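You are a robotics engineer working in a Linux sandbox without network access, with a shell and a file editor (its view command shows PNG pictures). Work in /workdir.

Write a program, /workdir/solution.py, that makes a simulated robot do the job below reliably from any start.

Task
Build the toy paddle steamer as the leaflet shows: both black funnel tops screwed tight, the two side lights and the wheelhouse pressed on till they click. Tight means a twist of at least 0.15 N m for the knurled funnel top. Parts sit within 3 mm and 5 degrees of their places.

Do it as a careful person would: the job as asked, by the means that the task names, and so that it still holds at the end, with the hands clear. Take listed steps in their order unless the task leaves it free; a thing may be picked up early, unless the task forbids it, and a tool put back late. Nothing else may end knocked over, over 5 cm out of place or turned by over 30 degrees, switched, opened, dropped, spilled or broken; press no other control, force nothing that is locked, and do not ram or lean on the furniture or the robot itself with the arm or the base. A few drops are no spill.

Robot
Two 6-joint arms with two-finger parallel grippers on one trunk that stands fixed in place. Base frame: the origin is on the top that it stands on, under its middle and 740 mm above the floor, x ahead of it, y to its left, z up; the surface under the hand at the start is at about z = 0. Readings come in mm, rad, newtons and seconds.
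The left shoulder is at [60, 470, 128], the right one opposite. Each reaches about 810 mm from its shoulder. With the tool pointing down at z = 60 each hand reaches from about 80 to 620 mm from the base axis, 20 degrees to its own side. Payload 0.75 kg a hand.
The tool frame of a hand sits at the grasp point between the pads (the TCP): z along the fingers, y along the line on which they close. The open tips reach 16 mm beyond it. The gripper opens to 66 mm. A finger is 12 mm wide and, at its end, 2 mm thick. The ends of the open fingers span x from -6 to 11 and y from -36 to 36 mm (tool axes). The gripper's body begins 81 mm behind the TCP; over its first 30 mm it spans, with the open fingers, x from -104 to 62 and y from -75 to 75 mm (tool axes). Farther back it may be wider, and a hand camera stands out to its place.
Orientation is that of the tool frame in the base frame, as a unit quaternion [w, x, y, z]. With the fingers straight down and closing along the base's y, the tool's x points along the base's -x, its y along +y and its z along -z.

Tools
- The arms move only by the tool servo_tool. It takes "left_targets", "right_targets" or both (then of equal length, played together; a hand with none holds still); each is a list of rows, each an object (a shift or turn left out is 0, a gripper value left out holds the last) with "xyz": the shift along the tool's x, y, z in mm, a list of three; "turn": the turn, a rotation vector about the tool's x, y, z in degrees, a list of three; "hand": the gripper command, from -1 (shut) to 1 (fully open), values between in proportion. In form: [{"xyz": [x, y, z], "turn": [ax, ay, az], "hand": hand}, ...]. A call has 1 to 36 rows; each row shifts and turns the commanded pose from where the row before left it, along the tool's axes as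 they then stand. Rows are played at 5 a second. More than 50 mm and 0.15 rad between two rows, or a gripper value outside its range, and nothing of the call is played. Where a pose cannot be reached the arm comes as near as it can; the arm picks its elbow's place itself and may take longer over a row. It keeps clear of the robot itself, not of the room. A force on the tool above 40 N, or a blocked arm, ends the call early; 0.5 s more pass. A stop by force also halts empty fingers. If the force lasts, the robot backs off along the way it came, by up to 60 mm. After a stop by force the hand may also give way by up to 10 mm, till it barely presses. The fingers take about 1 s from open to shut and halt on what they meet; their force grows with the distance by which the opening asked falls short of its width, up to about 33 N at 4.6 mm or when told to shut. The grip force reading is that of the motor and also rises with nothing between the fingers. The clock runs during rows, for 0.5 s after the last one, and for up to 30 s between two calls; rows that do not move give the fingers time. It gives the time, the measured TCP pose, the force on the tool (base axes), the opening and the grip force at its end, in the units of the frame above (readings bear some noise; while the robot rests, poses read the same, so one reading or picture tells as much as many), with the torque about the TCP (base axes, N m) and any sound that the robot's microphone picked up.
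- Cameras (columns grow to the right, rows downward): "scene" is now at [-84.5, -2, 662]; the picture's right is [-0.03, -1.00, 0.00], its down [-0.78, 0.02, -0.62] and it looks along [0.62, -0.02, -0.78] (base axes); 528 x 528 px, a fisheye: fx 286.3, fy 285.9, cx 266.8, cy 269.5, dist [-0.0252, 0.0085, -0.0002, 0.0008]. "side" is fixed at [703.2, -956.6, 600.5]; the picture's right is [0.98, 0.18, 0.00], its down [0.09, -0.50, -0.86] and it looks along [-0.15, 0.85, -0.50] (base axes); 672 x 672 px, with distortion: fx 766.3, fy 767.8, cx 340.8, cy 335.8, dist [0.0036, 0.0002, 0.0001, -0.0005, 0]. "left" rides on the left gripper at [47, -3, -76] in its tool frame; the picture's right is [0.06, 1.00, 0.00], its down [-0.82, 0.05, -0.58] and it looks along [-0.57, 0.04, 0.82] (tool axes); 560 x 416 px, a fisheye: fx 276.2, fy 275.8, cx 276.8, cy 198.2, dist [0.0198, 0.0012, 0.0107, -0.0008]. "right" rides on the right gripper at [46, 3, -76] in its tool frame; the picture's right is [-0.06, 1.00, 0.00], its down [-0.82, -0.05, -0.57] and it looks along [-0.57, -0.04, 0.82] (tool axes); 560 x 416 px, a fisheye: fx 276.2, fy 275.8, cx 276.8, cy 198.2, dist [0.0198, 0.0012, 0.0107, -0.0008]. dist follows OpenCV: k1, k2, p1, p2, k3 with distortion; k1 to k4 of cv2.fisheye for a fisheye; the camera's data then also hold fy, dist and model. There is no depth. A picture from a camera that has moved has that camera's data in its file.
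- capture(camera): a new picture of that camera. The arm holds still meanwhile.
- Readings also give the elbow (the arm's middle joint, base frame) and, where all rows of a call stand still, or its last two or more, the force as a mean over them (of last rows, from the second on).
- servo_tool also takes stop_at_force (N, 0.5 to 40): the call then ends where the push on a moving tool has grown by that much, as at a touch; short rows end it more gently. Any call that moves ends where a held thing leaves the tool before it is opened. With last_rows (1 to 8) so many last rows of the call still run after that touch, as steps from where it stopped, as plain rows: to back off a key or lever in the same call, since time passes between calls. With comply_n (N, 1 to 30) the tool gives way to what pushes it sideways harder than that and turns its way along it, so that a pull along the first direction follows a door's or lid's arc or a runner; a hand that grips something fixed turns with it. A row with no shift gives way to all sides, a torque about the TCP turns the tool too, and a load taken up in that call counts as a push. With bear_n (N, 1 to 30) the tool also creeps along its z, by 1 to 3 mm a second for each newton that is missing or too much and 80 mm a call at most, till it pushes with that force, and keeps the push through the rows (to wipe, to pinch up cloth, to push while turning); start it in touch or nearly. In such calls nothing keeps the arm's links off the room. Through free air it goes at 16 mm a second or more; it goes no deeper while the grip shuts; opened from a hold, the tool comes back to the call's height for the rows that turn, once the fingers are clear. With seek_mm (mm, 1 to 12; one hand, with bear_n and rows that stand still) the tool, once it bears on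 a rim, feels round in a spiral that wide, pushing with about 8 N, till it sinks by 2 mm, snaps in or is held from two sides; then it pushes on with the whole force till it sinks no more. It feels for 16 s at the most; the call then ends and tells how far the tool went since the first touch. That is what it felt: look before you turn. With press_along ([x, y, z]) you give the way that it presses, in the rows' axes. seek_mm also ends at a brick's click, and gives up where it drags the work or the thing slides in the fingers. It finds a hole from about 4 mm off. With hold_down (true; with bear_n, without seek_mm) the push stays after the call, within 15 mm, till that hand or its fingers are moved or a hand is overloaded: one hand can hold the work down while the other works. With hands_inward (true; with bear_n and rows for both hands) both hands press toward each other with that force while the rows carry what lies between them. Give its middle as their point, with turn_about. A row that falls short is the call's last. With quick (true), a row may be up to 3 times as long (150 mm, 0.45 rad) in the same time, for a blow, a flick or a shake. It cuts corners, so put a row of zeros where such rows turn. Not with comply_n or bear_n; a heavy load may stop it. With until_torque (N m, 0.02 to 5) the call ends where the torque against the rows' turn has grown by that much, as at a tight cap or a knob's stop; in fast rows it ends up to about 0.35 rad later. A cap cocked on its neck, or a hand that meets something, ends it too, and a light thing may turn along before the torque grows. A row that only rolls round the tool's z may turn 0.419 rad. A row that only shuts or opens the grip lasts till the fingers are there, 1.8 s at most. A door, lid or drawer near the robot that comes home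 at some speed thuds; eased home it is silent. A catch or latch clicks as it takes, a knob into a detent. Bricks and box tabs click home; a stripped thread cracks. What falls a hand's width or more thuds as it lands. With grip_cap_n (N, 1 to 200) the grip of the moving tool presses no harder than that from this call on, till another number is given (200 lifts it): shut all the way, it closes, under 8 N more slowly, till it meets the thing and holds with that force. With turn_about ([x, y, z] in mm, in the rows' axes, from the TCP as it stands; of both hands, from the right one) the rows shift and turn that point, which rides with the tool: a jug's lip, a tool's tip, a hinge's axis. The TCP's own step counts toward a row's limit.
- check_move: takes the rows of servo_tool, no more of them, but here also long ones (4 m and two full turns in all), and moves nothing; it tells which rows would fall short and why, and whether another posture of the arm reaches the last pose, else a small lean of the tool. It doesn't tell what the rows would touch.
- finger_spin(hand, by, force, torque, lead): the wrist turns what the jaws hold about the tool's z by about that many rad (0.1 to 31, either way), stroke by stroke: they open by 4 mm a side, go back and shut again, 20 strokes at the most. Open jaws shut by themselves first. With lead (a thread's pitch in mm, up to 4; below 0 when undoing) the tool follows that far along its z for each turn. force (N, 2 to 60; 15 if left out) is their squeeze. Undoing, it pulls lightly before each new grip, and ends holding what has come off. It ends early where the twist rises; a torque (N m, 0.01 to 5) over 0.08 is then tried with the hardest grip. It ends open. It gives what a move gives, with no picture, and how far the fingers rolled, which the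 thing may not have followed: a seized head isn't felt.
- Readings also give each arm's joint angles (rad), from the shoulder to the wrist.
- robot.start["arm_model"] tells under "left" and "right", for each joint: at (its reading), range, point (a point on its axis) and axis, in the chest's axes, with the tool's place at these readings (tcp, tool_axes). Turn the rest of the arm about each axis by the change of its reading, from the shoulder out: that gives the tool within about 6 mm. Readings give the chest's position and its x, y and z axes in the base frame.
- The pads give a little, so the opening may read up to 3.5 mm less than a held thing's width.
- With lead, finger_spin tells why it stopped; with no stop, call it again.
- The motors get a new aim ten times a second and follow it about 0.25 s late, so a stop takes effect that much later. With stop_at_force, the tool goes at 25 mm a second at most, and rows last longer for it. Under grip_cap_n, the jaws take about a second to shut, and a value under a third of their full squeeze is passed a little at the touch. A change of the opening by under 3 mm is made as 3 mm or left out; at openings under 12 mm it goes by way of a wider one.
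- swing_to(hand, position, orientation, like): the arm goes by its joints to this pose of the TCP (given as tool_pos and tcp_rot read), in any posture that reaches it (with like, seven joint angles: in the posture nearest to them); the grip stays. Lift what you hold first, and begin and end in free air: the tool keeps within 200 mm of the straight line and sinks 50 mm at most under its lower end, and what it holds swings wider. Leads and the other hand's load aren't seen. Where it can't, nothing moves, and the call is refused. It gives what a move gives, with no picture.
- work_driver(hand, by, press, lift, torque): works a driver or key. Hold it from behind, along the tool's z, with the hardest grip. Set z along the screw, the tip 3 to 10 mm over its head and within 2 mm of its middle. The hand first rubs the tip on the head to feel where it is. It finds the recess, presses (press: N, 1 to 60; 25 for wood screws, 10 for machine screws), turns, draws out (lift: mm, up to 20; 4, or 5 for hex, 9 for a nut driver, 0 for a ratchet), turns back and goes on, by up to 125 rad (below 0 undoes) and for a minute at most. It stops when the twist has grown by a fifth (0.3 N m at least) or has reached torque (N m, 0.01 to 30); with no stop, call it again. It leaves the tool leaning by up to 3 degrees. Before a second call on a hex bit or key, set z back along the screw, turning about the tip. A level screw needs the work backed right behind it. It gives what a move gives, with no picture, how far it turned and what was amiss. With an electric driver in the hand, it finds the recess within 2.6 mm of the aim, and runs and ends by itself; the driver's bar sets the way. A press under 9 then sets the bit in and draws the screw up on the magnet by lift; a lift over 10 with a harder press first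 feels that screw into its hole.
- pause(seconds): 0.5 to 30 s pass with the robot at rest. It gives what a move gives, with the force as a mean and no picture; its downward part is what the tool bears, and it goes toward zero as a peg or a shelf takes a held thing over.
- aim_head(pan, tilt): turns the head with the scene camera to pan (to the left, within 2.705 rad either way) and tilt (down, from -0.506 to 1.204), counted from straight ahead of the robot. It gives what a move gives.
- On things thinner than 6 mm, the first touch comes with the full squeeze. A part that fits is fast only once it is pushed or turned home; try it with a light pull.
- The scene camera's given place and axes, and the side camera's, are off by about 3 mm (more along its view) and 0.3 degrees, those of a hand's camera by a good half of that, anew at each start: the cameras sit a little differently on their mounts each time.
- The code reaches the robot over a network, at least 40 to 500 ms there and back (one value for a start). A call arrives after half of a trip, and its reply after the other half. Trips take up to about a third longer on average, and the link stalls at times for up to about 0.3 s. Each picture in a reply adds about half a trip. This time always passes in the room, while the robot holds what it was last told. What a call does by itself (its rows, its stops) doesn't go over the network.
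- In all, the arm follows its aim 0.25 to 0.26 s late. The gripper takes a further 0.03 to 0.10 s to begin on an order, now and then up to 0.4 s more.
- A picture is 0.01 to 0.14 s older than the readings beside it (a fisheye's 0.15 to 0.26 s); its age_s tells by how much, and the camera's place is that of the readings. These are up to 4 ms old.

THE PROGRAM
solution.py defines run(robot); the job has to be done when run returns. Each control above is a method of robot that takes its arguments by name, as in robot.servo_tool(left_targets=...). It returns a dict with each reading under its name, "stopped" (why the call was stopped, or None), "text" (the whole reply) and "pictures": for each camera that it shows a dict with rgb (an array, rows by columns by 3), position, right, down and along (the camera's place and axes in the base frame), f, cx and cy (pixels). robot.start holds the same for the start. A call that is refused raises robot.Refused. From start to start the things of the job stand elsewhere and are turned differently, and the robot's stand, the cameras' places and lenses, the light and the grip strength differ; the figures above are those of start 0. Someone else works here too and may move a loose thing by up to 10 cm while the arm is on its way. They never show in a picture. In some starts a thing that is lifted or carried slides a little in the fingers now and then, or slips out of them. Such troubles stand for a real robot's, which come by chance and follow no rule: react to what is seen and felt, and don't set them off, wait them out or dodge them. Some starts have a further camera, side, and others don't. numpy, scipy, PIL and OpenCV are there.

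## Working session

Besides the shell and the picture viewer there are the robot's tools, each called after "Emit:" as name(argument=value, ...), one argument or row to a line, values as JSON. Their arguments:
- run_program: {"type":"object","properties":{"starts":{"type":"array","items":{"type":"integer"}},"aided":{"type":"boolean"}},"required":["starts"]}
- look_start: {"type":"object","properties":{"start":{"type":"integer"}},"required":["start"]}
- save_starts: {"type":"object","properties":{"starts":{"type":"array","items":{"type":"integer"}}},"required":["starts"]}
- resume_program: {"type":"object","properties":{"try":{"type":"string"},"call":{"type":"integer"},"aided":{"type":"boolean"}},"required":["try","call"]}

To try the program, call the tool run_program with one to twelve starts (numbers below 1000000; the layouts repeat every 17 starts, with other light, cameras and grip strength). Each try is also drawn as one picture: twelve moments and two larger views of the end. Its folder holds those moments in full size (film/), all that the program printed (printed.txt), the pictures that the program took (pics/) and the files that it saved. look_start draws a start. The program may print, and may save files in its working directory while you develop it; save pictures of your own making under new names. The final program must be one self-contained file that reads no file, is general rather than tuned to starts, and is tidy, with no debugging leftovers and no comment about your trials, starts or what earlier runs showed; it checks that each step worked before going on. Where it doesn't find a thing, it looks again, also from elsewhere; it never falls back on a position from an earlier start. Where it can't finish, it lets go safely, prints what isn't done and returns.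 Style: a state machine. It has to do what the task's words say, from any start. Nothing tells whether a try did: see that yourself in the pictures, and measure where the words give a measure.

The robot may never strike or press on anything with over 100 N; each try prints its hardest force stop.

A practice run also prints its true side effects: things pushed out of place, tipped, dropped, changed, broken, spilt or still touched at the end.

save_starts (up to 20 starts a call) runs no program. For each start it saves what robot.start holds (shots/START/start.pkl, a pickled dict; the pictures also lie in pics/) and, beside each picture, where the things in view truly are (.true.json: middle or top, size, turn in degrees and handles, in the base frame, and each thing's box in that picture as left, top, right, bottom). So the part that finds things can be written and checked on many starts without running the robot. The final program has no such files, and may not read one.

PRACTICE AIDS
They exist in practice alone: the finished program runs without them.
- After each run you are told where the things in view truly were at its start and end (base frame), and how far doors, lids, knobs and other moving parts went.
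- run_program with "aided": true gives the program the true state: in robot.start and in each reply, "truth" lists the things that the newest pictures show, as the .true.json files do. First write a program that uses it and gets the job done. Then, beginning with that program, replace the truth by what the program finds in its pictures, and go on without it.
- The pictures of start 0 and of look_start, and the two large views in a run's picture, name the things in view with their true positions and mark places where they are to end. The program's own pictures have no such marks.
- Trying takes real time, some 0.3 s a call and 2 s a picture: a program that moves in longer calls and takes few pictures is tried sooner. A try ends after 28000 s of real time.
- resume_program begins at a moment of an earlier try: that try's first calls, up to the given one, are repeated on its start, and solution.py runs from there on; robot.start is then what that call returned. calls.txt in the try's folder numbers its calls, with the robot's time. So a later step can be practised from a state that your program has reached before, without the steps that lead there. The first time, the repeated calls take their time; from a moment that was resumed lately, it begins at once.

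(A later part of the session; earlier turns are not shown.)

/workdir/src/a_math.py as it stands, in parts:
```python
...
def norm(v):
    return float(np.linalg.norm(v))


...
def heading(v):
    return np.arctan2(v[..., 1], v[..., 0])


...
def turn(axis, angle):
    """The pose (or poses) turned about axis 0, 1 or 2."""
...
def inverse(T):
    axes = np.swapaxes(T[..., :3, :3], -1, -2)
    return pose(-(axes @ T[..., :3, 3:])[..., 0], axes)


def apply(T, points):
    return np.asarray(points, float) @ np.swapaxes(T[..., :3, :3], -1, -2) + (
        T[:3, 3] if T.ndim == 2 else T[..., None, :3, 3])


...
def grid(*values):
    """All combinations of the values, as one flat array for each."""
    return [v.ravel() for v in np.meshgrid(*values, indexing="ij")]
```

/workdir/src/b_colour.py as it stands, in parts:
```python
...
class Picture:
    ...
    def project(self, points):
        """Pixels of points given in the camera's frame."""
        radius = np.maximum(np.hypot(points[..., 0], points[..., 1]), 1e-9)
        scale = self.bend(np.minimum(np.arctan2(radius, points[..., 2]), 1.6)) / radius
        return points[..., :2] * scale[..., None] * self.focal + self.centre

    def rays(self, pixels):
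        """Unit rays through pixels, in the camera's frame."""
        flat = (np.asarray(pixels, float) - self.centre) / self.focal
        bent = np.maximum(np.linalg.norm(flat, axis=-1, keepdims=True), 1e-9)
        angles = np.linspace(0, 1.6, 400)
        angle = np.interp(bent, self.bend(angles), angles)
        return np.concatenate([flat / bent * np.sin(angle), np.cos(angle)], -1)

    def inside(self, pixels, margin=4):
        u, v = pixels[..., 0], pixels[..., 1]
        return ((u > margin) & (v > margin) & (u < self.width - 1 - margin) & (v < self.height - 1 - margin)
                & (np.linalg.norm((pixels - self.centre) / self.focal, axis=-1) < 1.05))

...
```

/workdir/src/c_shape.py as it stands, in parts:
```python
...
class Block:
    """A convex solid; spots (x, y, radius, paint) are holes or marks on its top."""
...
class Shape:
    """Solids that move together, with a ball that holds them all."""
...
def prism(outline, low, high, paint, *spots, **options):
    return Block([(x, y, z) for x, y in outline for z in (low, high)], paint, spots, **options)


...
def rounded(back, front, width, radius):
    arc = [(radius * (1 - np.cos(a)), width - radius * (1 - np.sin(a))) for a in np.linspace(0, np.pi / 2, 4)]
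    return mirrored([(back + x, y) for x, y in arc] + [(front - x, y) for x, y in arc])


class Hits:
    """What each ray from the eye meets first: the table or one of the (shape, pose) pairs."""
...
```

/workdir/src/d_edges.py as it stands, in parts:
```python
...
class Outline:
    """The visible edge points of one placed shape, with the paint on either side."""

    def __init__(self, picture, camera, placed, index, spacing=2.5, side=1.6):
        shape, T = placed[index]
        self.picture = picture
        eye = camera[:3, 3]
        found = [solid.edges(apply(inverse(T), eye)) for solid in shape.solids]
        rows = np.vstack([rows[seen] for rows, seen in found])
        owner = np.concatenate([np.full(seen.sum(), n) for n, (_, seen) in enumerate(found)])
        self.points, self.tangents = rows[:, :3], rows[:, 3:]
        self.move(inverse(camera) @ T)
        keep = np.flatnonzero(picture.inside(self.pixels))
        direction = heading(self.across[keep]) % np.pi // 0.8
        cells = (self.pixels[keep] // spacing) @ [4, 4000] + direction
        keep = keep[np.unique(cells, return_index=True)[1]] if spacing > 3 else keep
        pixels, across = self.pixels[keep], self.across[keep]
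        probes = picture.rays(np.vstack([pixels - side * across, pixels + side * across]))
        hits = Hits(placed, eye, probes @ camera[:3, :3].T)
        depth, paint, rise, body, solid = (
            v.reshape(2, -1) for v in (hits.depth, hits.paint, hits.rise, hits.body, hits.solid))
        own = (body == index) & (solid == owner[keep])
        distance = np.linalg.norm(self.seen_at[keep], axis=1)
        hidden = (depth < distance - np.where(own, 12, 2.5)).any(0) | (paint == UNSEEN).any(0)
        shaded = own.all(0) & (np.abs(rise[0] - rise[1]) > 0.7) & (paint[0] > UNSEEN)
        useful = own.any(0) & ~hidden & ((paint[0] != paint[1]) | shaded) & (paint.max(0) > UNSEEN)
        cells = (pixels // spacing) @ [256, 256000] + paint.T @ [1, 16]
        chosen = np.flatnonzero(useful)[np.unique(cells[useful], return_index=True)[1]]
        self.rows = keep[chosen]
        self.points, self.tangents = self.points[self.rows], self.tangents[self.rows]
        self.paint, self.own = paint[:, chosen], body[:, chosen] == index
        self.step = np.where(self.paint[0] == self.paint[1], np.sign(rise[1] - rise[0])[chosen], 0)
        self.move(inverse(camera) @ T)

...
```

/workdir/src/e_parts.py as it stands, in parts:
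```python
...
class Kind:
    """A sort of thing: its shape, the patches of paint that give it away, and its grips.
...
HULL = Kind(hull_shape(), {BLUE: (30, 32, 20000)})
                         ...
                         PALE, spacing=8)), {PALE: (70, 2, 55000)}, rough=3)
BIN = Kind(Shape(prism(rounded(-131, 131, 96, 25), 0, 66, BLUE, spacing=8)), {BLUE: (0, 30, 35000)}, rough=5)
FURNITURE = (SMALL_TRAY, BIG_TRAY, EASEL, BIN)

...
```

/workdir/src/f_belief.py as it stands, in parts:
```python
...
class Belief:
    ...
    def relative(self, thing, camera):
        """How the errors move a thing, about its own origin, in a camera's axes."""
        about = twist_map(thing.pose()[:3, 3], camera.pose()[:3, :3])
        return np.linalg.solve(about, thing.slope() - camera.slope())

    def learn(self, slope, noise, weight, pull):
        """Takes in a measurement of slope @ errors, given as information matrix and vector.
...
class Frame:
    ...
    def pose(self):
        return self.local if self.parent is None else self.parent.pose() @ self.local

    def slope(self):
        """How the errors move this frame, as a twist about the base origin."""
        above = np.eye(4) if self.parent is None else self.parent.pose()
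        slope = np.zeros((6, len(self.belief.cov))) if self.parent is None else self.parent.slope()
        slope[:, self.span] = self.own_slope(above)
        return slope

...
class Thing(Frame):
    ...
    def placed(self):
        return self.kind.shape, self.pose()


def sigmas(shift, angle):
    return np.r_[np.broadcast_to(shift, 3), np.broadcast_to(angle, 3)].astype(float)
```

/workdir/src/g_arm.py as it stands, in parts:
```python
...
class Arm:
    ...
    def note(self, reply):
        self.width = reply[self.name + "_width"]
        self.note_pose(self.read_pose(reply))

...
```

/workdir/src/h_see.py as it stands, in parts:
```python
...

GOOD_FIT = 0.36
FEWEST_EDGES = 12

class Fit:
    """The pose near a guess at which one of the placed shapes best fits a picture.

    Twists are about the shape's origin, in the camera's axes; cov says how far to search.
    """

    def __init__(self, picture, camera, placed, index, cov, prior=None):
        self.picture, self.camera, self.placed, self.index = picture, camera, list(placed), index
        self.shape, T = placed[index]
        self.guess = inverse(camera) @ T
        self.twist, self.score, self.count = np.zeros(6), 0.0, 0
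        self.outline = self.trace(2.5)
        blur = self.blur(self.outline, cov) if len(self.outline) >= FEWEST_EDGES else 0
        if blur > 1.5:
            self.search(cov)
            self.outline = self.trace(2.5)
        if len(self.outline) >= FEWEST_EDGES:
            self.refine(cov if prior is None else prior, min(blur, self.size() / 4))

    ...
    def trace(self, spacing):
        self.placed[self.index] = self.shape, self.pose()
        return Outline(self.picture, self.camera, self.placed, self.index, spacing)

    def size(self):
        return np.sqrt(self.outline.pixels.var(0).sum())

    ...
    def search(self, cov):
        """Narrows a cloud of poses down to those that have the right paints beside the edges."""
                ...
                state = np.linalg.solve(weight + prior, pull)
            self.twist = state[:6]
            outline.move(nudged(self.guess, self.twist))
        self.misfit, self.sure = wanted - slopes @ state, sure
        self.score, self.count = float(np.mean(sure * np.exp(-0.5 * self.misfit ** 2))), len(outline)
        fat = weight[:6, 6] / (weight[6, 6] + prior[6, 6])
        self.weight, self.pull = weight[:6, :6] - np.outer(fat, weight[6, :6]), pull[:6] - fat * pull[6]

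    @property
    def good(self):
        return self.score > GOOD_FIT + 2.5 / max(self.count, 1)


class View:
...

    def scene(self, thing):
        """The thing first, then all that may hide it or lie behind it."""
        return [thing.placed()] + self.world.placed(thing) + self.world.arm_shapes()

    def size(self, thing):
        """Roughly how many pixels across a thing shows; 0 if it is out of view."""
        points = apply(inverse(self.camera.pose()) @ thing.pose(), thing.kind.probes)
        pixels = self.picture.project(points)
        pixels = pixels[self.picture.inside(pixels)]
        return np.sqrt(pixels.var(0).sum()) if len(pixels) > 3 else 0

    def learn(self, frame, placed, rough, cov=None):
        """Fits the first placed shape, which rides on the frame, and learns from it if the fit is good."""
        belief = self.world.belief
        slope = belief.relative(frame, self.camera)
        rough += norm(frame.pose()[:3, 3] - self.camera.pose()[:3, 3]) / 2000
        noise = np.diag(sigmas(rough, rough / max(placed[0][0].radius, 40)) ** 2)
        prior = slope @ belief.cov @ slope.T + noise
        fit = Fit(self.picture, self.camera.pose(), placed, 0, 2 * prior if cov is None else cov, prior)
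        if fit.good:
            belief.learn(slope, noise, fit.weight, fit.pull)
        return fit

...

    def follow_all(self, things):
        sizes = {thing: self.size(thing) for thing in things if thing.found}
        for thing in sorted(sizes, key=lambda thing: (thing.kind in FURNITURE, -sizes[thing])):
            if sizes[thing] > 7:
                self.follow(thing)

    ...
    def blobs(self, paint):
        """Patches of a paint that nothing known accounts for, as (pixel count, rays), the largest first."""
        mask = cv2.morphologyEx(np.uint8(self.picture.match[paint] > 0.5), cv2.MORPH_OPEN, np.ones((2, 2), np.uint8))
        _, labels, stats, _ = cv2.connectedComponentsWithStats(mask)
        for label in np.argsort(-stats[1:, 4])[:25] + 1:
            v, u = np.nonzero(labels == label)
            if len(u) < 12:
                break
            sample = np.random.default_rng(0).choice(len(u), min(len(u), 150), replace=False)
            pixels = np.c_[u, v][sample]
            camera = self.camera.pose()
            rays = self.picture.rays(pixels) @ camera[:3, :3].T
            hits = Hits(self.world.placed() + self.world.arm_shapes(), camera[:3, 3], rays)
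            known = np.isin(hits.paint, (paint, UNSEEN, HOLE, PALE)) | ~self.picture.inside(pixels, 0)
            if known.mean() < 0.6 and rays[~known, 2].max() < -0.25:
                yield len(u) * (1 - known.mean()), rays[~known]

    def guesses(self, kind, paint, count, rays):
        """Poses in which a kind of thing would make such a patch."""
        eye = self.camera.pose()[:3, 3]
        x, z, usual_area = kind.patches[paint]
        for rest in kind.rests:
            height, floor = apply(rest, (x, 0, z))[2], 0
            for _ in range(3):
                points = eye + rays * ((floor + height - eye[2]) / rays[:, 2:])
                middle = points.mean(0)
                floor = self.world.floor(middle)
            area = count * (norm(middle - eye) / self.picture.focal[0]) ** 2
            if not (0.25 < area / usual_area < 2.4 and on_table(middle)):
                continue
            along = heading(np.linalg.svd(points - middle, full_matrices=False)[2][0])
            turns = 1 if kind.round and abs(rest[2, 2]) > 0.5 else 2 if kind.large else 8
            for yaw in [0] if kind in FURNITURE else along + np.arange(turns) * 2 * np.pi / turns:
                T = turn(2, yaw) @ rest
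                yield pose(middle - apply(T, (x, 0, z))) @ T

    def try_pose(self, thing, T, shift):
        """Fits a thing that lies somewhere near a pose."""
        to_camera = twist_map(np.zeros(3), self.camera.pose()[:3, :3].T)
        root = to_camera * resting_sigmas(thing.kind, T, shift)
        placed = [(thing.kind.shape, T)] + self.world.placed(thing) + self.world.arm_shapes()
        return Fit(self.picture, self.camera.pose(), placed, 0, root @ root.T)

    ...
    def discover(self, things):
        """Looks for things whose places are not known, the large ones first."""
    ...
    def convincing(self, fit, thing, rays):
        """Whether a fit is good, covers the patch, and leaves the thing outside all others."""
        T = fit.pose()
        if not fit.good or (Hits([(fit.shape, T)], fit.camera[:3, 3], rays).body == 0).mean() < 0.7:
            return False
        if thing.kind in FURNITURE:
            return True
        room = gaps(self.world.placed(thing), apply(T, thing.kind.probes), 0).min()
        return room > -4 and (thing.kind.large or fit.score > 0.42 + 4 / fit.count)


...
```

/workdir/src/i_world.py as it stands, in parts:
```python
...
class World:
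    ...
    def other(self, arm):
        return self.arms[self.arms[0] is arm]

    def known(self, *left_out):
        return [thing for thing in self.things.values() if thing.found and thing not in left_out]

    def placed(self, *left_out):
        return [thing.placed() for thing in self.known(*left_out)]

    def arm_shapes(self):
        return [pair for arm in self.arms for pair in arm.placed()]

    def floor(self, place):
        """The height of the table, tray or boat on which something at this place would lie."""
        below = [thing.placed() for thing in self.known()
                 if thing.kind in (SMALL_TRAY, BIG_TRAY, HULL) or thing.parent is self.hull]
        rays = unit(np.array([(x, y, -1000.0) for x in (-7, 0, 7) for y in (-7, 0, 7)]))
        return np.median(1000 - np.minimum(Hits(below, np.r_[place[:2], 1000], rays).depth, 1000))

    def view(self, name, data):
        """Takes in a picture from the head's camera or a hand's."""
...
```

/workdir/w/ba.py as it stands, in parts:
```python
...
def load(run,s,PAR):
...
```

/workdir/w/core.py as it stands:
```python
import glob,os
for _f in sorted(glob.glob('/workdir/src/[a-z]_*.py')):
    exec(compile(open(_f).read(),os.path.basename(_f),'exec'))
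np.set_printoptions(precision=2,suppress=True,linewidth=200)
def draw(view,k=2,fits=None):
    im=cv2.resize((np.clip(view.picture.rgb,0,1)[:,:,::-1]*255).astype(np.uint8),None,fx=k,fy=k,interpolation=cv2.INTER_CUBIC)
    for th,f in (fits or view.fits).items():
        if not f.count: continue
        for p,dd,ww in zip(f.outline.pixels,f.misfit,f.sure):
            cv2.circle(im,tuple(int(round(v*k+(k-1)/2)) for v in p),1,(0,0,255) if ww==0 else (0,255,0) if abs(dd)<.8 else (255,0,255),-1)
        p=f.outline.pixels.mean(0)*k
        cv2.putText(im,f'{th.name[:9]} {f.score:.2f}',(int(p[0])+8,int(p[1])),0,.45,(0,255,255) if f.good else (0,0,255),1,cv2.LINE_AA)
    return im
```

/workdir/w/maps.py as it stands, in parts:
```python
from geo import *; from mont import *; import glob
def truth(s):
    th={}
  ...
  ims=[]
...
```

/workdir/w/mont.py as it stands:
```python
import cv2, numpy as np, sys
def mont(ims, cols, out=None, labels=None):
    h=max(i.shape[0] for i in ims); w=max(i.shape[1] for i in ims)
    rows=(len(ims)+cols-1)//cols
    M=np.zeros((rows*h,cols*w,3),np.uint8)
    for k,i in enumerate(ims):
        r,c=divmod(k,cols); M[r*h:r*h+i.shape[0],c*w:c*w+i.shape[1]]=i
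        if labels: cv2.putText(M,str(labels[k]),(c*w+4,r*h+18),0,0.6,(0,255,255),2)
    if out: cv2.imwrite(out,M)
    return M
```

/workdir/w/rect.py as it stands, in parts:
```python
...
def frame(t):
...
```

```bash
cd /workdir/w; python - <<'EOF'
import cv2,glob
from mont import mont
a=cv2.imread('../shots/6/pics/000_scene.png');b=cv2.imread('../start0/pics/000_side.png')
fs=sorted(glob.glob('../runs/004_start0/pics/*scene.png'))
c=cv2.imread(fs[-1])
mont([cv2.resize(c,(900,900),interpolation=cv2.INTER_CUBIC),cv2.resize(b,(900,900),interpolation=cv2.INTER_CUBIC)],2,'t.png')
EOF
df -h /workdir | tail -1; cat s1.py
```

```text
/dev/vda        252G  1.9G   80G   3% /
from core import *
import pickle,time,sys
from maps import truth
from mont import mont
ims=[]
for s in range(17):
    st=pickle.load(open(f'../shots/{s}/start.pkl','rb'));w=World(st);t=time.time()
    v=w.view('scene',st['pictures']['scene'])
    v.discover([w.things[n] for n in('hull','big tray','small tray','easel')])
    tr=[t for t in truth(s) if t['name']=='steamer hull'][0]
    print(s,round(time.time()-t,1),w.gains['scene'],[(th.name,round(f.score,2),th.pose()[:2,3].round(),round(np.degrees(heading(th.pose()[:3,0])))) for th,f in v.fits.items()],tr['centre'],tr['yaw'])
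    ims.append(draw(v)[330:830,:])
mont(ims[:8],2,'t.png')
```

View /workdir/w/t.png

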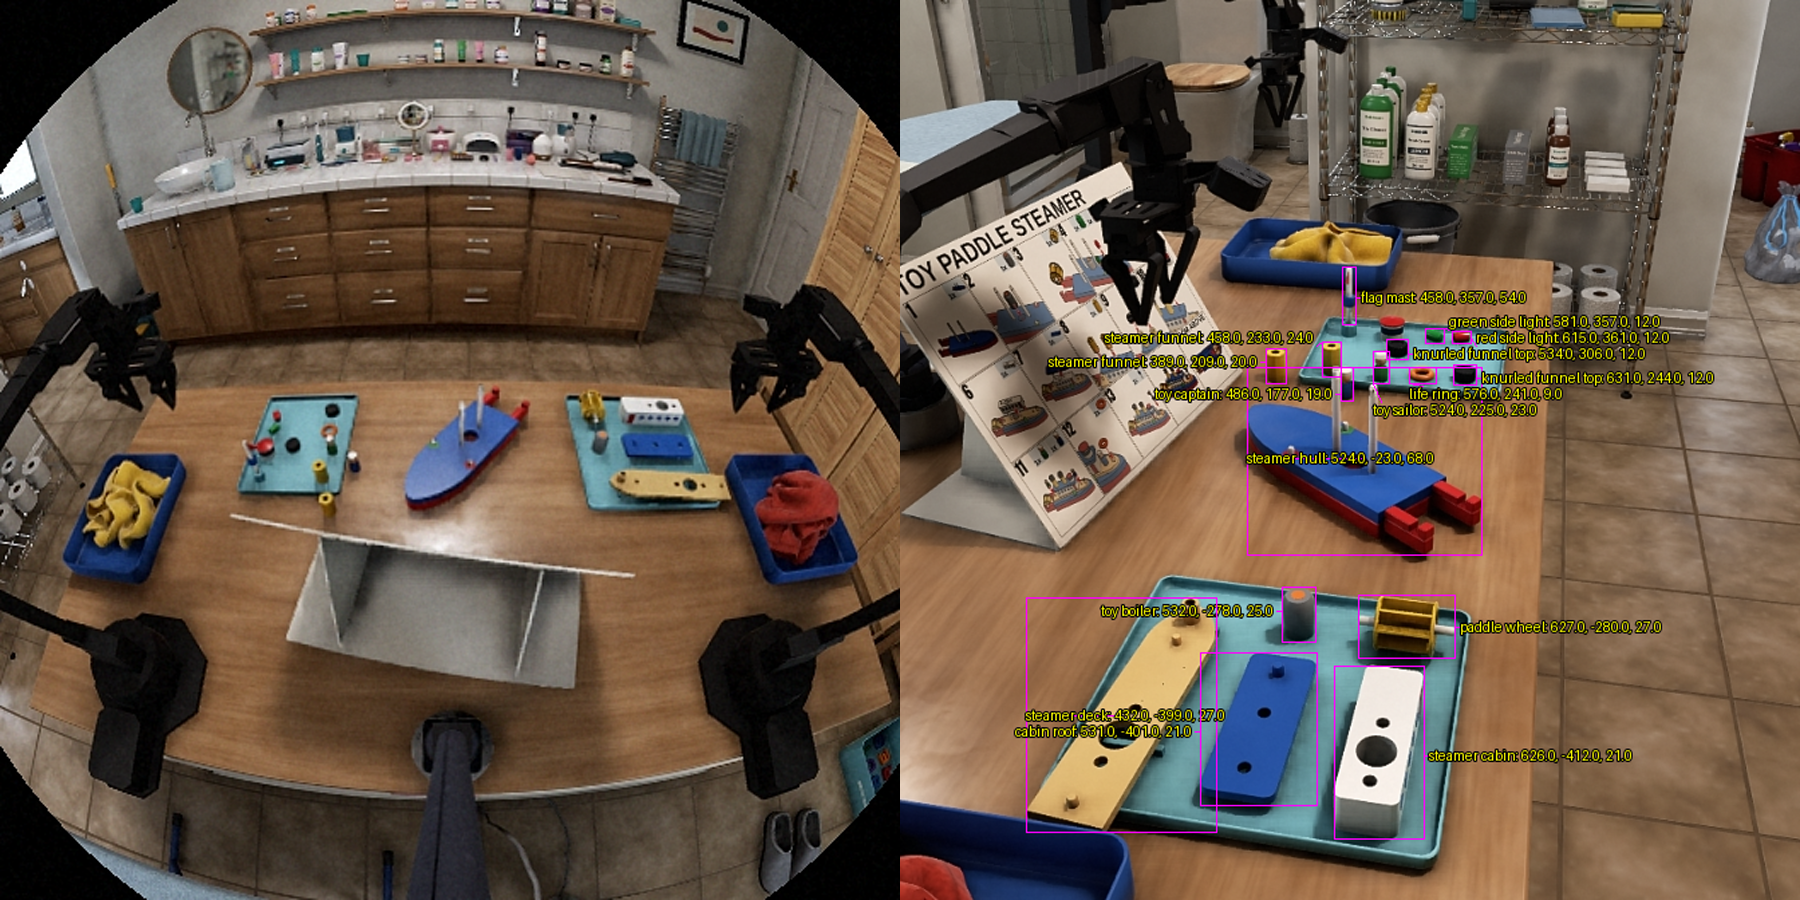

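```bash
cd /workdir; cp -r src old/src_v1; python - <<'EOF'
import re
def sub(f,a,b,n=1):
    s=open(f).read(); assert s.count(a)>=1,(f,a); open(f,'w').write(s.replace(a,b) if n==0 else s.replace(a,b,n))
f='src/h_see.py'
sub(f,'''    """The pose near a guess at which one of the placed shapes best fits a picture.

    Twists are about the shape's origin, in the camera's axes; cov says how far to search.
    """

    def __init__(self, picture, camera, placed, index, cov, prior=None):
        self.picture, self.camera, self.placed, self.index = picture, camera, list(placed), index
        self.shape, T = placed[index]
        self.guess = inverse(camera) @ T
''','''    """The pose near a guess at which a shape best fits a picture.

    The body lists that shape and what rides on it, each with its pose on the first.
    Twists are about the shape's origin, in the camera's axes; cov says how far to search.
    """

    def __init__(self, picture, camera, body, guess, others, cov, prior=None):
        self.picture, self.camera, self.body, self.others = picture, camera, body, others
        self.guess = inverse(camera) @ guess
''')
sub(f,'''        self.placed[self.index] = self.shape, self.pose()
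        return Outline(self.picture, self.camera, self.placed, self.index, spacing)
''','''        placed = [(shape, self.pose() @ T) for shape, T in self.body]
        return Outline(self.picture, self.camera, placed + self.others, spacing)
''')
s=open(f).read()
i=s.index('    def scene(self, thing):');j=s.index('    def size(self, thing):')
s=s[:i]+'''    def around(self, thing):
        """All that may hide a thing or lie behind it."""
        return self.world.placed(*self.world.family(thing)) + self.world.arm_shapes()

'''+s[j:]
i=s.index('    def learn(self, frame');j=s.index('    def follow_all(')
s=s[:i]+'''    def learn(self, frame, body, others, rough, cov=None):
        """Fits a body that rides on the frame, and learns from it if the fit is good."""
        belief = self.world.belief
        slope = belief.relative(frame, self.camera)
        rough += norm(frame.pose()[:3, 3] - self.camera.pose()[:3, 3]) / 2000
        noise = np.diag(sigmas(rough, rough / max(body[0][0].radius, 40)) ** 2)
        prior = slope @ belief.cov @ slope.T + noise
        fit = Fit(self.picture, self.camera.pose(), body, frame.pose(), others,
                  2 * prior if cov is None else cov, prior)
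        if fit.good:
            belief.learn(slope, noise, fit.weight, fit.pull)
        return fit

    def follow(self, thing, cov=None):
        self.fits[thing] = self.learn(thing, self.world.body(thing), self.around(thing), thing.kind.rough, cov)
        return self.fits[thing].good

    def calibrate(self, arm):
        """Finds how the camera sits on its mount, from the open fingers."""
        arm.calibrated = self.learn(arm.tool, [(OPEN_FINGERS, np.eye(4))], [], 0.1).good

'''+s[j:]
s=s.replace('''        placed = [(thing.kind.shape, T)] + self.world.placed(thing) + self.world.arm_shapes()
        return Fit(self.picture, self.camera.pose(), placed, 0, root @ root.T)''','''        return Fit(self.picture, self.camera.pose(), self.world.body(thing), T, self.around(thing), root @ root.T)''')
s=s.replace("Hits([(fit.shape, T)], fit.camera[:3, 3], rays)","Hits([(thing.kind.shape, T)], fit.camera[:3, 3], rays)")
open(f,'w').write(s)
f='src/d_edges.py'
sub(f,'''"""The visible edge points of one placed shape, with the paint on either side."""

    def __init__(self, picture, camera, placed, index, spacing=2.5, side=1.6):
        shape, T = placed[index]''','''"""The visible edge points of the first of the placed shapes, with the paint on either side."""

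    def __init__(self, picture, camera, placed, spacing, side=1.6):
        shape, T = placed[0]''')
sub(f,'(body == index)','(body == 0)');sub(f,'body[:, chosen] == index','body[:, chosen] == 0')
f='src/e_parts.py'
sub(f,'''BIN = Kind(Shape(prism(rounded(-131, 131, 96, 25), 0, 66, BLUE, spacing=8)), {BLUE: (0, 30, 35000)}, rough=5)''',
'''BIN = Kind(Shape(prism(rounded(-131, 131, 96, 25), 0, 66, BLUE, spacing=8),
                 box((-110, 110), (-78, 78), (60, 75), UNSEEN, spacing=30)), {BLUE: (0, 30, 35000)}, rough=5)''')
f='src/i_world.py'
sub(f,'''    def known(self, *left_out):
        return [thing for thing in self.things.values() if thing.found and thing not in left_out]
''','''    def known(self, *left_out):
        return [thing for thing in self.things.values()
                if thing.found and thing not in left_out and (self.hull.found or not thing.rides_on(self.hull))]

    def family(self, thing):
        """A thing and all that rides on it."""
        return [thing] + [other for other in self.things.values() if other.found and other.rides_on(thing)]

    def body(self, thing):
        return [(member.kind.shape, inverse(thing.pose()) @ member.pose()) for member in self.family(thing)]
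''')
sub(f,"thing.parent is self.hull]","thing.rides_on(self.hull)]")
f='src/f_belief.py'
sub(f,'''    def slope(self):
''','''    def rides_on(self, other):
        return self.parent is not None and (self.parent is other or self.parent.rides_on(other))

    def slope(self):
''')
EOF
cd w; cat > s9.py <<'EOF'
from core import *
import pickle,time,sys
from mont import mont
ims=[]
for s in (0,3,6,9):
    L=pickle.load(open(f'../runs/004_start{s}/log.pkl','rb'));w=World(L[0][2])
    for l in L[1:]:
        if l[0]=='capture' and l[1]['camera']=='scene':
            v=w.view('scene',l[2]['pictures']['scene']);v.discover([t for t in w.things.values() if t.kind in FURNITURE+(HULL,)])
            for c,r in v.blobs(BLUE):
                for T in v.guesses(BIN,BLUE,c,r):
                    f=v.try_pose(w.things['second bin'],T,20);print('  blob',c,T[:3,3],f.score,f.count,f.pose()[:3,3])
            print(s,[(th.name,round(f.score,2),th.pose()[:2,3].round(),round(np.degrees(heading(th.pose()[:3,0])))) for th,f in v.fits.items()]);ims.append(draw(v)[330:830])
        elif l[0]!='capture':
            for a in w.arms: a.note(l[2])
mont(ims,2,'t.png')
EOF
python s9.py
```

```text
0 [('small tray', 0.69, array([548., 301.]), 1), ('first bin', 0.46, array([ 331., -607.]), 0), ('second bin', 0.53, array([332., 604.]), 1), ('hull', 0.48, array([536., -28.]), 143), ('easel', 0.87, array([117.,  42.]), -9)]
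3 [('small tray', 0.64, array([559., 306.]), 1), ('first bin', 0.45, array([ 332., -603.]), -1), ('second bin', 0.49, array([339., 606.]), 0), ('hull', 0.47, array([547., -28.]), -169), ('easel', 0.69, array([97., 11.]), -6)]
6 [('big tray', 0.41, array([ 555., -366.]), -4), ('small tray', 0.59, array([551., 305.]), 1), ('first bin', 0.43, array([ 336., -604.]), 0), ('second bin', 0.49, array([334., 608.]), 1), ('hull', 0.49, array([482., -13.]), 12), ('easel', 0.71, array([ 91., -39.]), -4)]
  blob 2216.0 [ 327.8  -528.53    0.  ] 0.32403870719260297 90 [ 332.53 -544.93    0.01]
9 [('small tray', 0.66, array([552., 404.]), 0), ('first bin', 0.44, array([334., 700.]), 0), ('hull', 0.48, array([481., 130.]), -19), ('easel', 0.67, array([95., 90.]), 0)]
```

View /workdir/w/t.png

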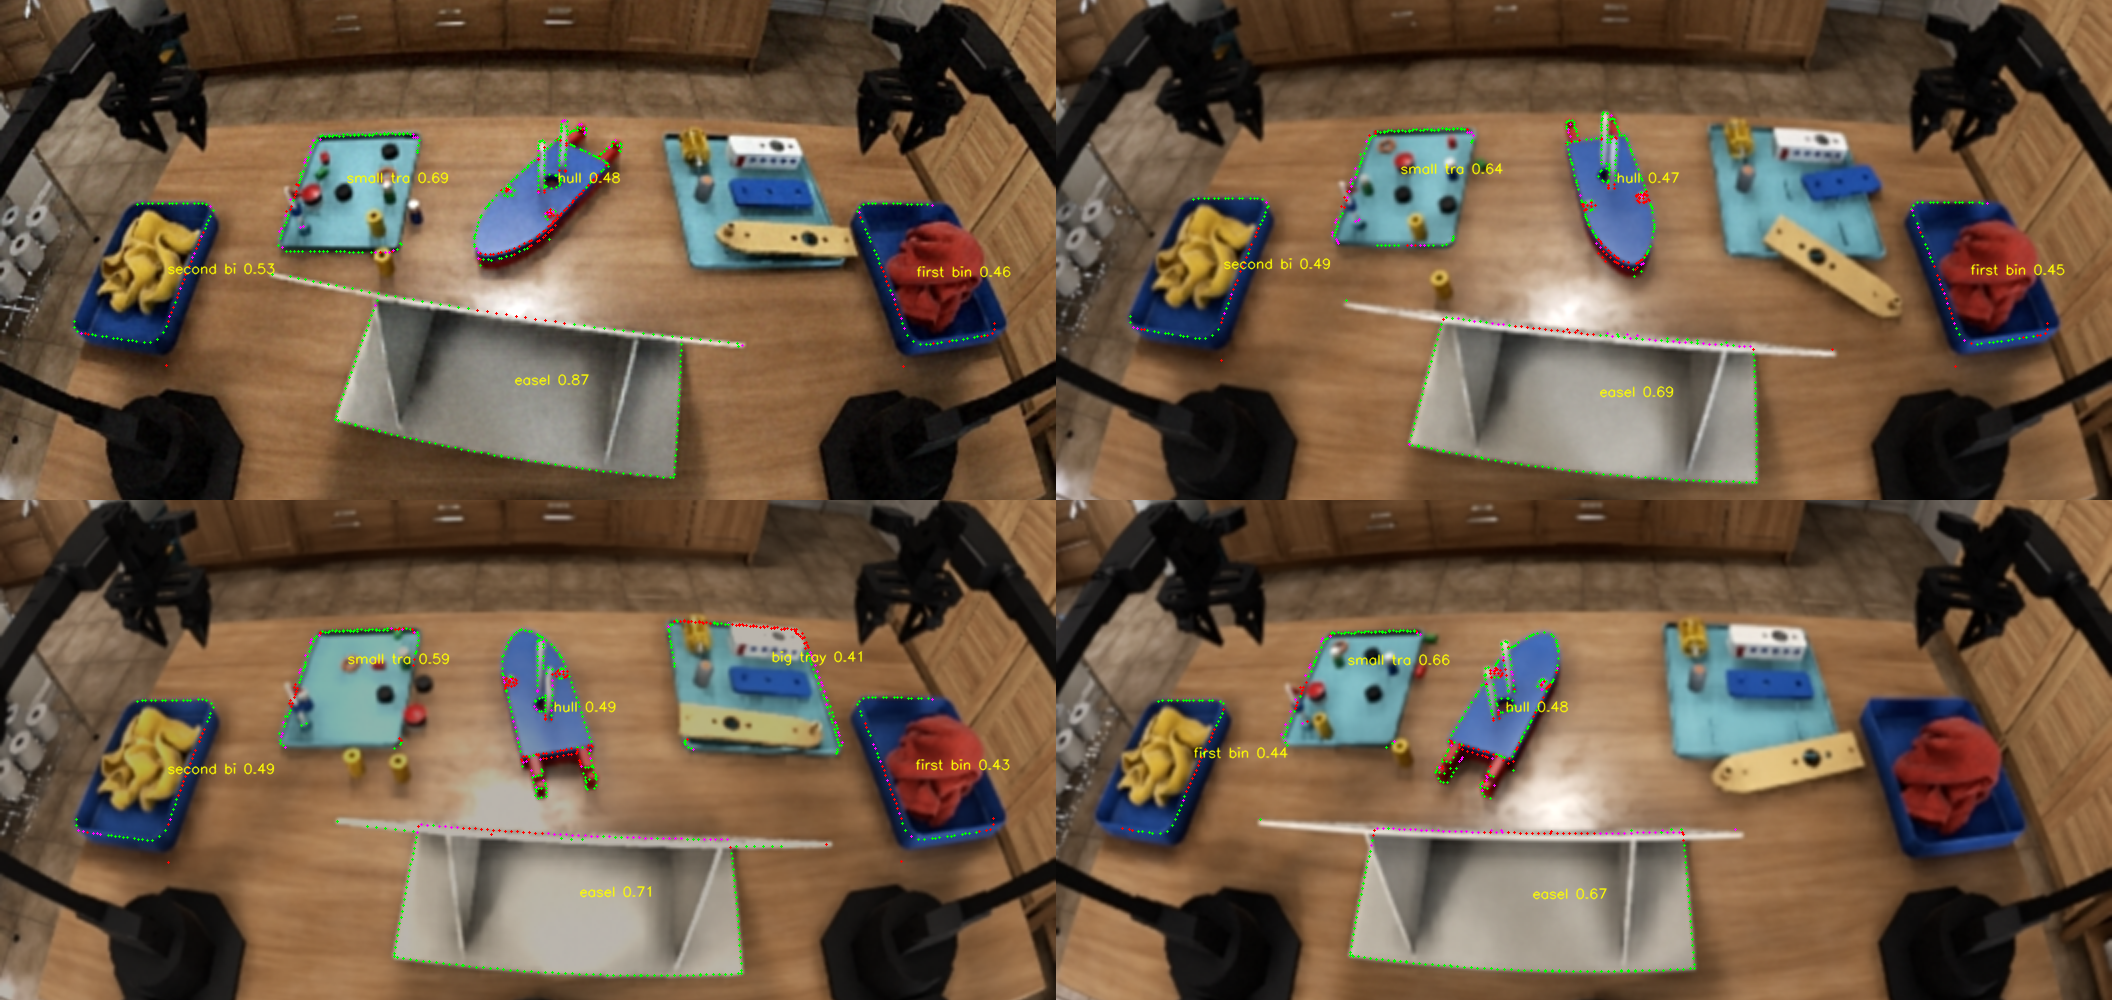

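```bash
cd /workdir/w; cat > s9.py <<'EOF'
from core import *
import pickle,time,sys
from mont import mont
from scipy.optimize import minimize
V=[]
for s in (0,3,6,9):
    L=pickle.load(open(f'../runs/004_start{s}/log.pkl','rb'));w=World(L[0][2])
    for l in L[1:]:
        if l[0]=='capture' and l[1]['camera']=='scene':
            v=w.view('scene',l[2]['pictures']['scene']);v.discover([t for t in w.things.values() if t.kind in (SMALL_TRAY,EASEL,HULL,)])
            for c,r in v.blobs(TEAL):
                for T in v.guesses(BIG_TRAY,TEAL,c,r):
                    f=v.try_pose(w.things['big tray'],T,22);print('  blob',c,T[:3,3],f.score,f.count,f.pose()[:3,3])
            V.append(v)
        elif l[0]!='capture':
            for a in w.arms: a.note(l[2])
def shape(a,b,c,d,h): return Shape(Block([(x,y,0) for x,y in rounded(-a,a,b,20)]+[(x,y,h) for x,y in rounded(-c,c,d,25)],BLUE,spacing=8))
# silhouette overlap
S=[]
for v,ys in zip(V,((604,-607),(606,-603),(608,-604),(700,-540))):
    cam=v.camera.pose()
    for y in ys:
        p=v.picture.project(apply(inverse(cam),np.array([333,y,30.])));u,vv=grid(np.arange(-45,46)+int(p[0]),np.arange(-50,51)+int(p[1]));ok=v.picture.inside(np.c_[u,vv]);u,vv=u[ok],vv[ok]
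        m=(v.picture.match[BLUE]>.5).astype(np.uint8);mm=np.zeros_like(m);mm[vv,u]=m[vv,u]
        n,lab,st,_=cv2.connectedComponentsWithStats(mm);k=1+st[1:,4].argmax();hl=cv2.convexHull(np.argwhere(lab==k)[:,::-1].astype(np.int32));mm[:]=0;cv2.fillConvexPoly(mm,hl,1)
        S.append((cam,v.picture.rays(np.c_[u,vv])@cam[:3,:3].T,mm[vv,u]>0,y))
def cost(x):
    sh=shape(*x[:5]);return sum(((Hits([(sh,pose((x[5],y+x[6]*np.sign(y),0)))],c[:3,3],r).body==0)!=m).sum() for c,r,m,y in S)
r=minimize(cost,[120,85,135,100,60,330,0],method='Nelder-Mead',options=dict(initial_simplex=np.array([120,85,135,100,60,330,0])+np.vstack([np.zeros(7),np.eye(7)*12]),maxfev=400));print(r.x,r.fun,sum(m.sum() for _,_,m,_ in S))
EOF
python s9.py
```

```text
  blob 2178.0 [ 503.85 -329.23    0.  ] 0.26899246077577915 119 [ 530.15 -363.26    0.01]
  blob 2871.0 [ 512.41 -321.94    0.  ] 0.2989909700812323 156 [ 550.12 -342.39    0.  ]
  blob 1567.0 [ 552.98 -357.12   -0.  ] 0.43401322961973227 143 [ 555.86 -365.2    -0.01]
  blob 3061.0 [ 504.56 -227.38    0.  ] 0.24310624237673936 188 [ 499.12 -255.63    0.01]
[119.14  77.22 134.83 106.55  56.46 336.43   8.82] 2511.0 31147
```

```bash
cd /workdir; cat > w/ed.py <<'EOF'
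def sub(f,a,b,n=1):
    f='/workdir/src/'+f
    s=open(f).read(); assert s.count(a)>=1,(f,a); open(f,'w').write(s.replace(a,b) if n==0 else s.replace(a,b,n))
def cut(f,a,b,new):
    f='/workdir/src/'+f
    s=open(f).read(); i=s.index(a); j=s.index(b,i) if b else len(s); open(f,'w').write(s[:i]+new+s[j:])
EOF
cd w; python - <<'EOF'
from ed import *
cut('e_parts.py','BIN = Kind','FURNITURE =','''BIN = Kind(Shape(Block([(x, y, 0) for x, y in rounded(-119, 119, 77, 20)]
                       + [(x, y, 60) for x, y in rounded(-135, 135, 106, 25)], BLUE, spacing=8),
                 box((-115, 115), (-85, 85), (55, 72), UNSEEN, spacing=30)), {BLUE: (0, 35, 35000)}, rough=5)
''')
f='h_see.py'
sub(f,'''        _, labels, stats, _ = cv2''','''        if paint == TEAL:
            mask = cv2.morphologyEx(mask, cv2.MORPH_CLOSE, np.ones((15, 15), np.uint8))
        _, labels, stats, _ = cv2''')
sub(f,"middle = points.mean(0)","middle = (points.min(0) + points.max(0)) / 2 if kind in FURNITURE else points.mean(0)")
sub(f,'''    @property
    def good(self):
        return self.score > GOOD_FIT + 2.5 / max(self.count, 1)''','''    @property
    def good(self):
        return self.score > (0.27 if self.body[0][0] in ROUGH_SHAPES else 0.36) + 2.5 / max(self.count, 1)''')
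sub(f,"GOOD_FIT = 0.36\n","ROUGH_SHAPES = [kind.shape for kind in FURNITURE]\n")
EOF
cat > s9.py <<'EOF'
from core import *
import pickle,time,sys
from mont import mont
ims=[]
for s in (0,3,6,9):
    L=pickle.load(open(f'../runs/004_start{s}/log.pkl','rb'));w=World(L[0][2])
    for l in L[1:]:
        if l[0]=='capture' and l[1]['camera']=='scene':
            v=w.view('scene',l[2]['pictures']['scene']);v.discover([t for t in w.things.values() if t.kind in FURNITURE+(HULL,)])
            print(s,[(th.name,round(f.score,2),th.pose()[:2,3].round(),round(np.degrees(heading(th.pose()[:3,0])))) for th,f in v.fits.items()]);ims.append(draw(v)[330:830])
        elif l[0]!='capture':
            for a in w.arms: a.note(l[2])
mont(ims,2,'t.png')
EOF
python s9.py
```

```text
Traceback (most recent call last):
  File "/workdir/w/s9.py", line 1, in <module>
    from core import *
  File "/workdir/w/core.py", line 3, in <module>
    exec(compile(open(_f).read(),os.path.basename(_f),'exec'))
    ~~~~^^^^^^^^^^^^^^^^^^^^^^^^^^^^^^^^^^^^^^^^^^^^^^^^^^^^^^
  File "e_parts.py", line 109, in <module>
NameError: name 'SMALL_TRAY' is not defined
```

```bash
cd /workdir/w; cp ../old/src_v1/e_parts.py ../src/; python - <<'EOF'
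from ed import *
cut('e_parts.py','\nBIN = Kind','FURNITURE =','''
BIN = Kind(Shape(Block([(x, y, 0) for x, y in rounded(-119, 119, 77, 20)]
                       + [(x, y, 60) for x, y in rounded(-135, 135, 106, 25)], BLUE, spacing=8),
                 box((-115, 115), (-85, 85), (55, 72), UNSEEN, spacing=30)), {BLUE: (0, 35, 35000)}, rough=5)
''')
EOF
python s9.py
```

```text
0 [('small tray', 0.7, array([551., 304.]), 1), ('big tray', 0.41, array([ 535., -366.]), -1), ('first bin', 0.49, array([ 335., -627.]), -1), ('second bin', 0.48, array([342., 618.]), 2), ('hull', 0.47, array([539., -27.]), 143)]
3 [('big tray', 0.3, array([ 551., -343.]), -1), ('small tray', 0.69, array([554., 304.]), 0), ('first bin', 0.49, array([ 334., -621.]), -1), ('second bin', 0.44, array([344., 623.]), 1), ('hull', 0.47, array([547., -28.]), -169), ('easel', 0.69, array([97., 11.]), -6)]
6 [('small tray', 0.55, array([557., 306.]), 1), ('big tray', 0.39, array([ 557., -366.]), -4), ('first bin', 0.45, array([ 340., -622.]), 0), ('second bin', 0.44, array([339., 622.]), 1), ('hull', 0.49, array([484., -13.]), 12)]
9 [('big tray', 0.33, array([ 548., -254.]), -2), ('small tray', 0.61, array([554., 408.]), 0), ('first bin', 0.46, array([ 332., -529.]), -2), ('second bin', 0.43, array([341., 721.]), 0), ('hull', 0.47, array([482., 132.]), -19), ('easel', 0.68, array([96., 93.]), 0)]
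```

```bash
cd /workdir/w; cat >> s9.py <<'EOF'
for s in (0,3,6,9):
    L=pickle.load(open(f'../runs/004_start{s}/log.pkl','rb'));w=World(L[0][2])
    for l in L[1:]:
        if l[0]=='capture' and l[1]['camera']=='scene':
            v=w.view('scene',l[2]['pictures']['scene'])
            for c,r in v.blobs(PALE):
                for T in v.guesses(EASEL,PALE,c,r):
                    f=v.try_pose(w.things['easel'],T,30);print(s,'  blob',c,T[:3,3],f.score,f.count,f.pose()[:3,3],(Hits([(EASEL.shape, f.pose())], f.camera[:3, 3], r).body == 0).mean())
        elif l[0]!='capture':
            for a in w.arms: a.note(l[2])
EOF
python s9.py | tail -n +5
```

```text
0   blob 14734.0 [297.24  29.37   0.  ] 0.7517671778891752 196 [115.39  43.09   0.01] 0.7666666666666667
0   blob 1974.0 [479.95 292.39   0.  ] 0.13712701494129897 218 [462.62 195.71  -0.  ] 0.8266666666666667
3   blob 14825.0 [189.5  -26.94   0.  ] 0.6883818695111384 169 [96.56 12.63  0.02] 0.8266666666666667
3   blob 1664.0 [ 477.2  -358.81    0.  ] 0.09665447096063286 176 [ 458.15 -414.74   -0.  ] 0.7533333333333333
3   blob 1610.0 [486.73 307.99   0.  ] 0.02614177412564669 173 [475.94 372.29  -0.  ] 0.76
6   blob 15416.0 [300.98 -48.28   0.  ] 0.1126918154504904 217 [368.05 -97.6    0.  ] 0.1
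6   blob 3151.0 [483.3  295.37   0.  ] 0.062209080034354394 219 [468.95 195.05   0.  ] 0.78
6   blob 2665.0 [ 488.71 -368.75    0.  ] 0.14935351095578703 160 [ 502.24 -439.89    0.  ] 0.5733333333333334
9   blob 15219.0 [202.92 133.12   0.  ] 0.7235026086102669 166 [97.35 88.06  0.05] 0.74
9   blob 2059.0 [ 486.03 -266.25    0.  ] 0.03752218669000768 214 [ 402.43 -277.59   -0.01] 0.96
```

```bash
cd /workdir/w; python - <<'EOF'
from ed import *
f='h_see.py'
sub(f,"middle = (points.min(0) + points.max(0)) / 2 if kind in FURNITURE else points.mean(0)","middle = points.mean(0)")
cut(f,"            along = heading(np.linalg.svd","    def try_pose",'''            if kind in FURNITURE:
                near = points[points[:, 0] < np.percentile(points[:, 0], 50)]
                yield pose((middle[0] - x, middle[1], 0))
                yield pose(((points.min(0) + points.max(0)) / 2 - (x, 0, 0)) * (1, 1, 0))
                yield pose((near[:, 0].min() - kind.shape.low[0], near[:, 1].mean(), 0))
                continue
            along = heading(np.linalg.svd(points - middle, full_matrices=False)[2][0])
            turns = 1 if kind.round and abs(rest[2, 2]) > 0.5 else 2 if kind.large else 8
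            for yaw in along + np.arange(turns) * 2 * np.pi / turns:
                T = turn(2, yaw) @ rest
                yield pose(middle - apply(T, (x, 0, z))) @ T

''')
sub(f,"mean() < 0.7:","mean() < (0.55 if thing.kind in FURNITURE else 0.7):")
EOF
python s9.py | head -4
```

```text
0 [('small tray', 0.68, array([550., 303.]), 1), ('big tray', 0.41, array([ 535., -366.]), -1), ('first bin', 0.49, array([ 334., -625.]), -1), ('second bin', 0.48, array([341., 615.]), 2), ('hull', 0.47, array([538., -27.]), 143), ('easel', 0.87, array([118.,  43.]), -9)]
3 [('big tray', 0.3, array([ 552., -342.]), -1), ('small tray', 0.68, array([556., 308.]), 0), ('first bin', 0.5, array([ 334., -621.]), -1), ('second bin', 0.44, array([348., 620.]), 1), ('hull', 0.47, array([548., -27.]), -169), ('easel', 0.81, array([98., 13.]), -7)]
6 [('small tray', 0.59, array([552., 305.]), 1), ('big tray', 0.41, array([ 555., -365.]), -3), ('first bin', 0.45, array([ 339., -622.]), 0), ('second bin', 0.43, array([339., 623.]), 2), ('hull', 0.49, array([482., -13.]), 12), ('easel', 0.91, array([ 90., -39.]), -4)]
9 [('big tray', 0.33, array([ 548., -254.]), -2), ('small tray', 0.65, array([553., 407.]), 0), ('first bin', 0.45, array([ 332., -530.]), -2), ('second bin', 0.44, array([340., 721.]), 0), ('hull', 0.48, array([482., 132.]), -19), ('easel', 0.67, array([96., 93.]), 0)]
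```

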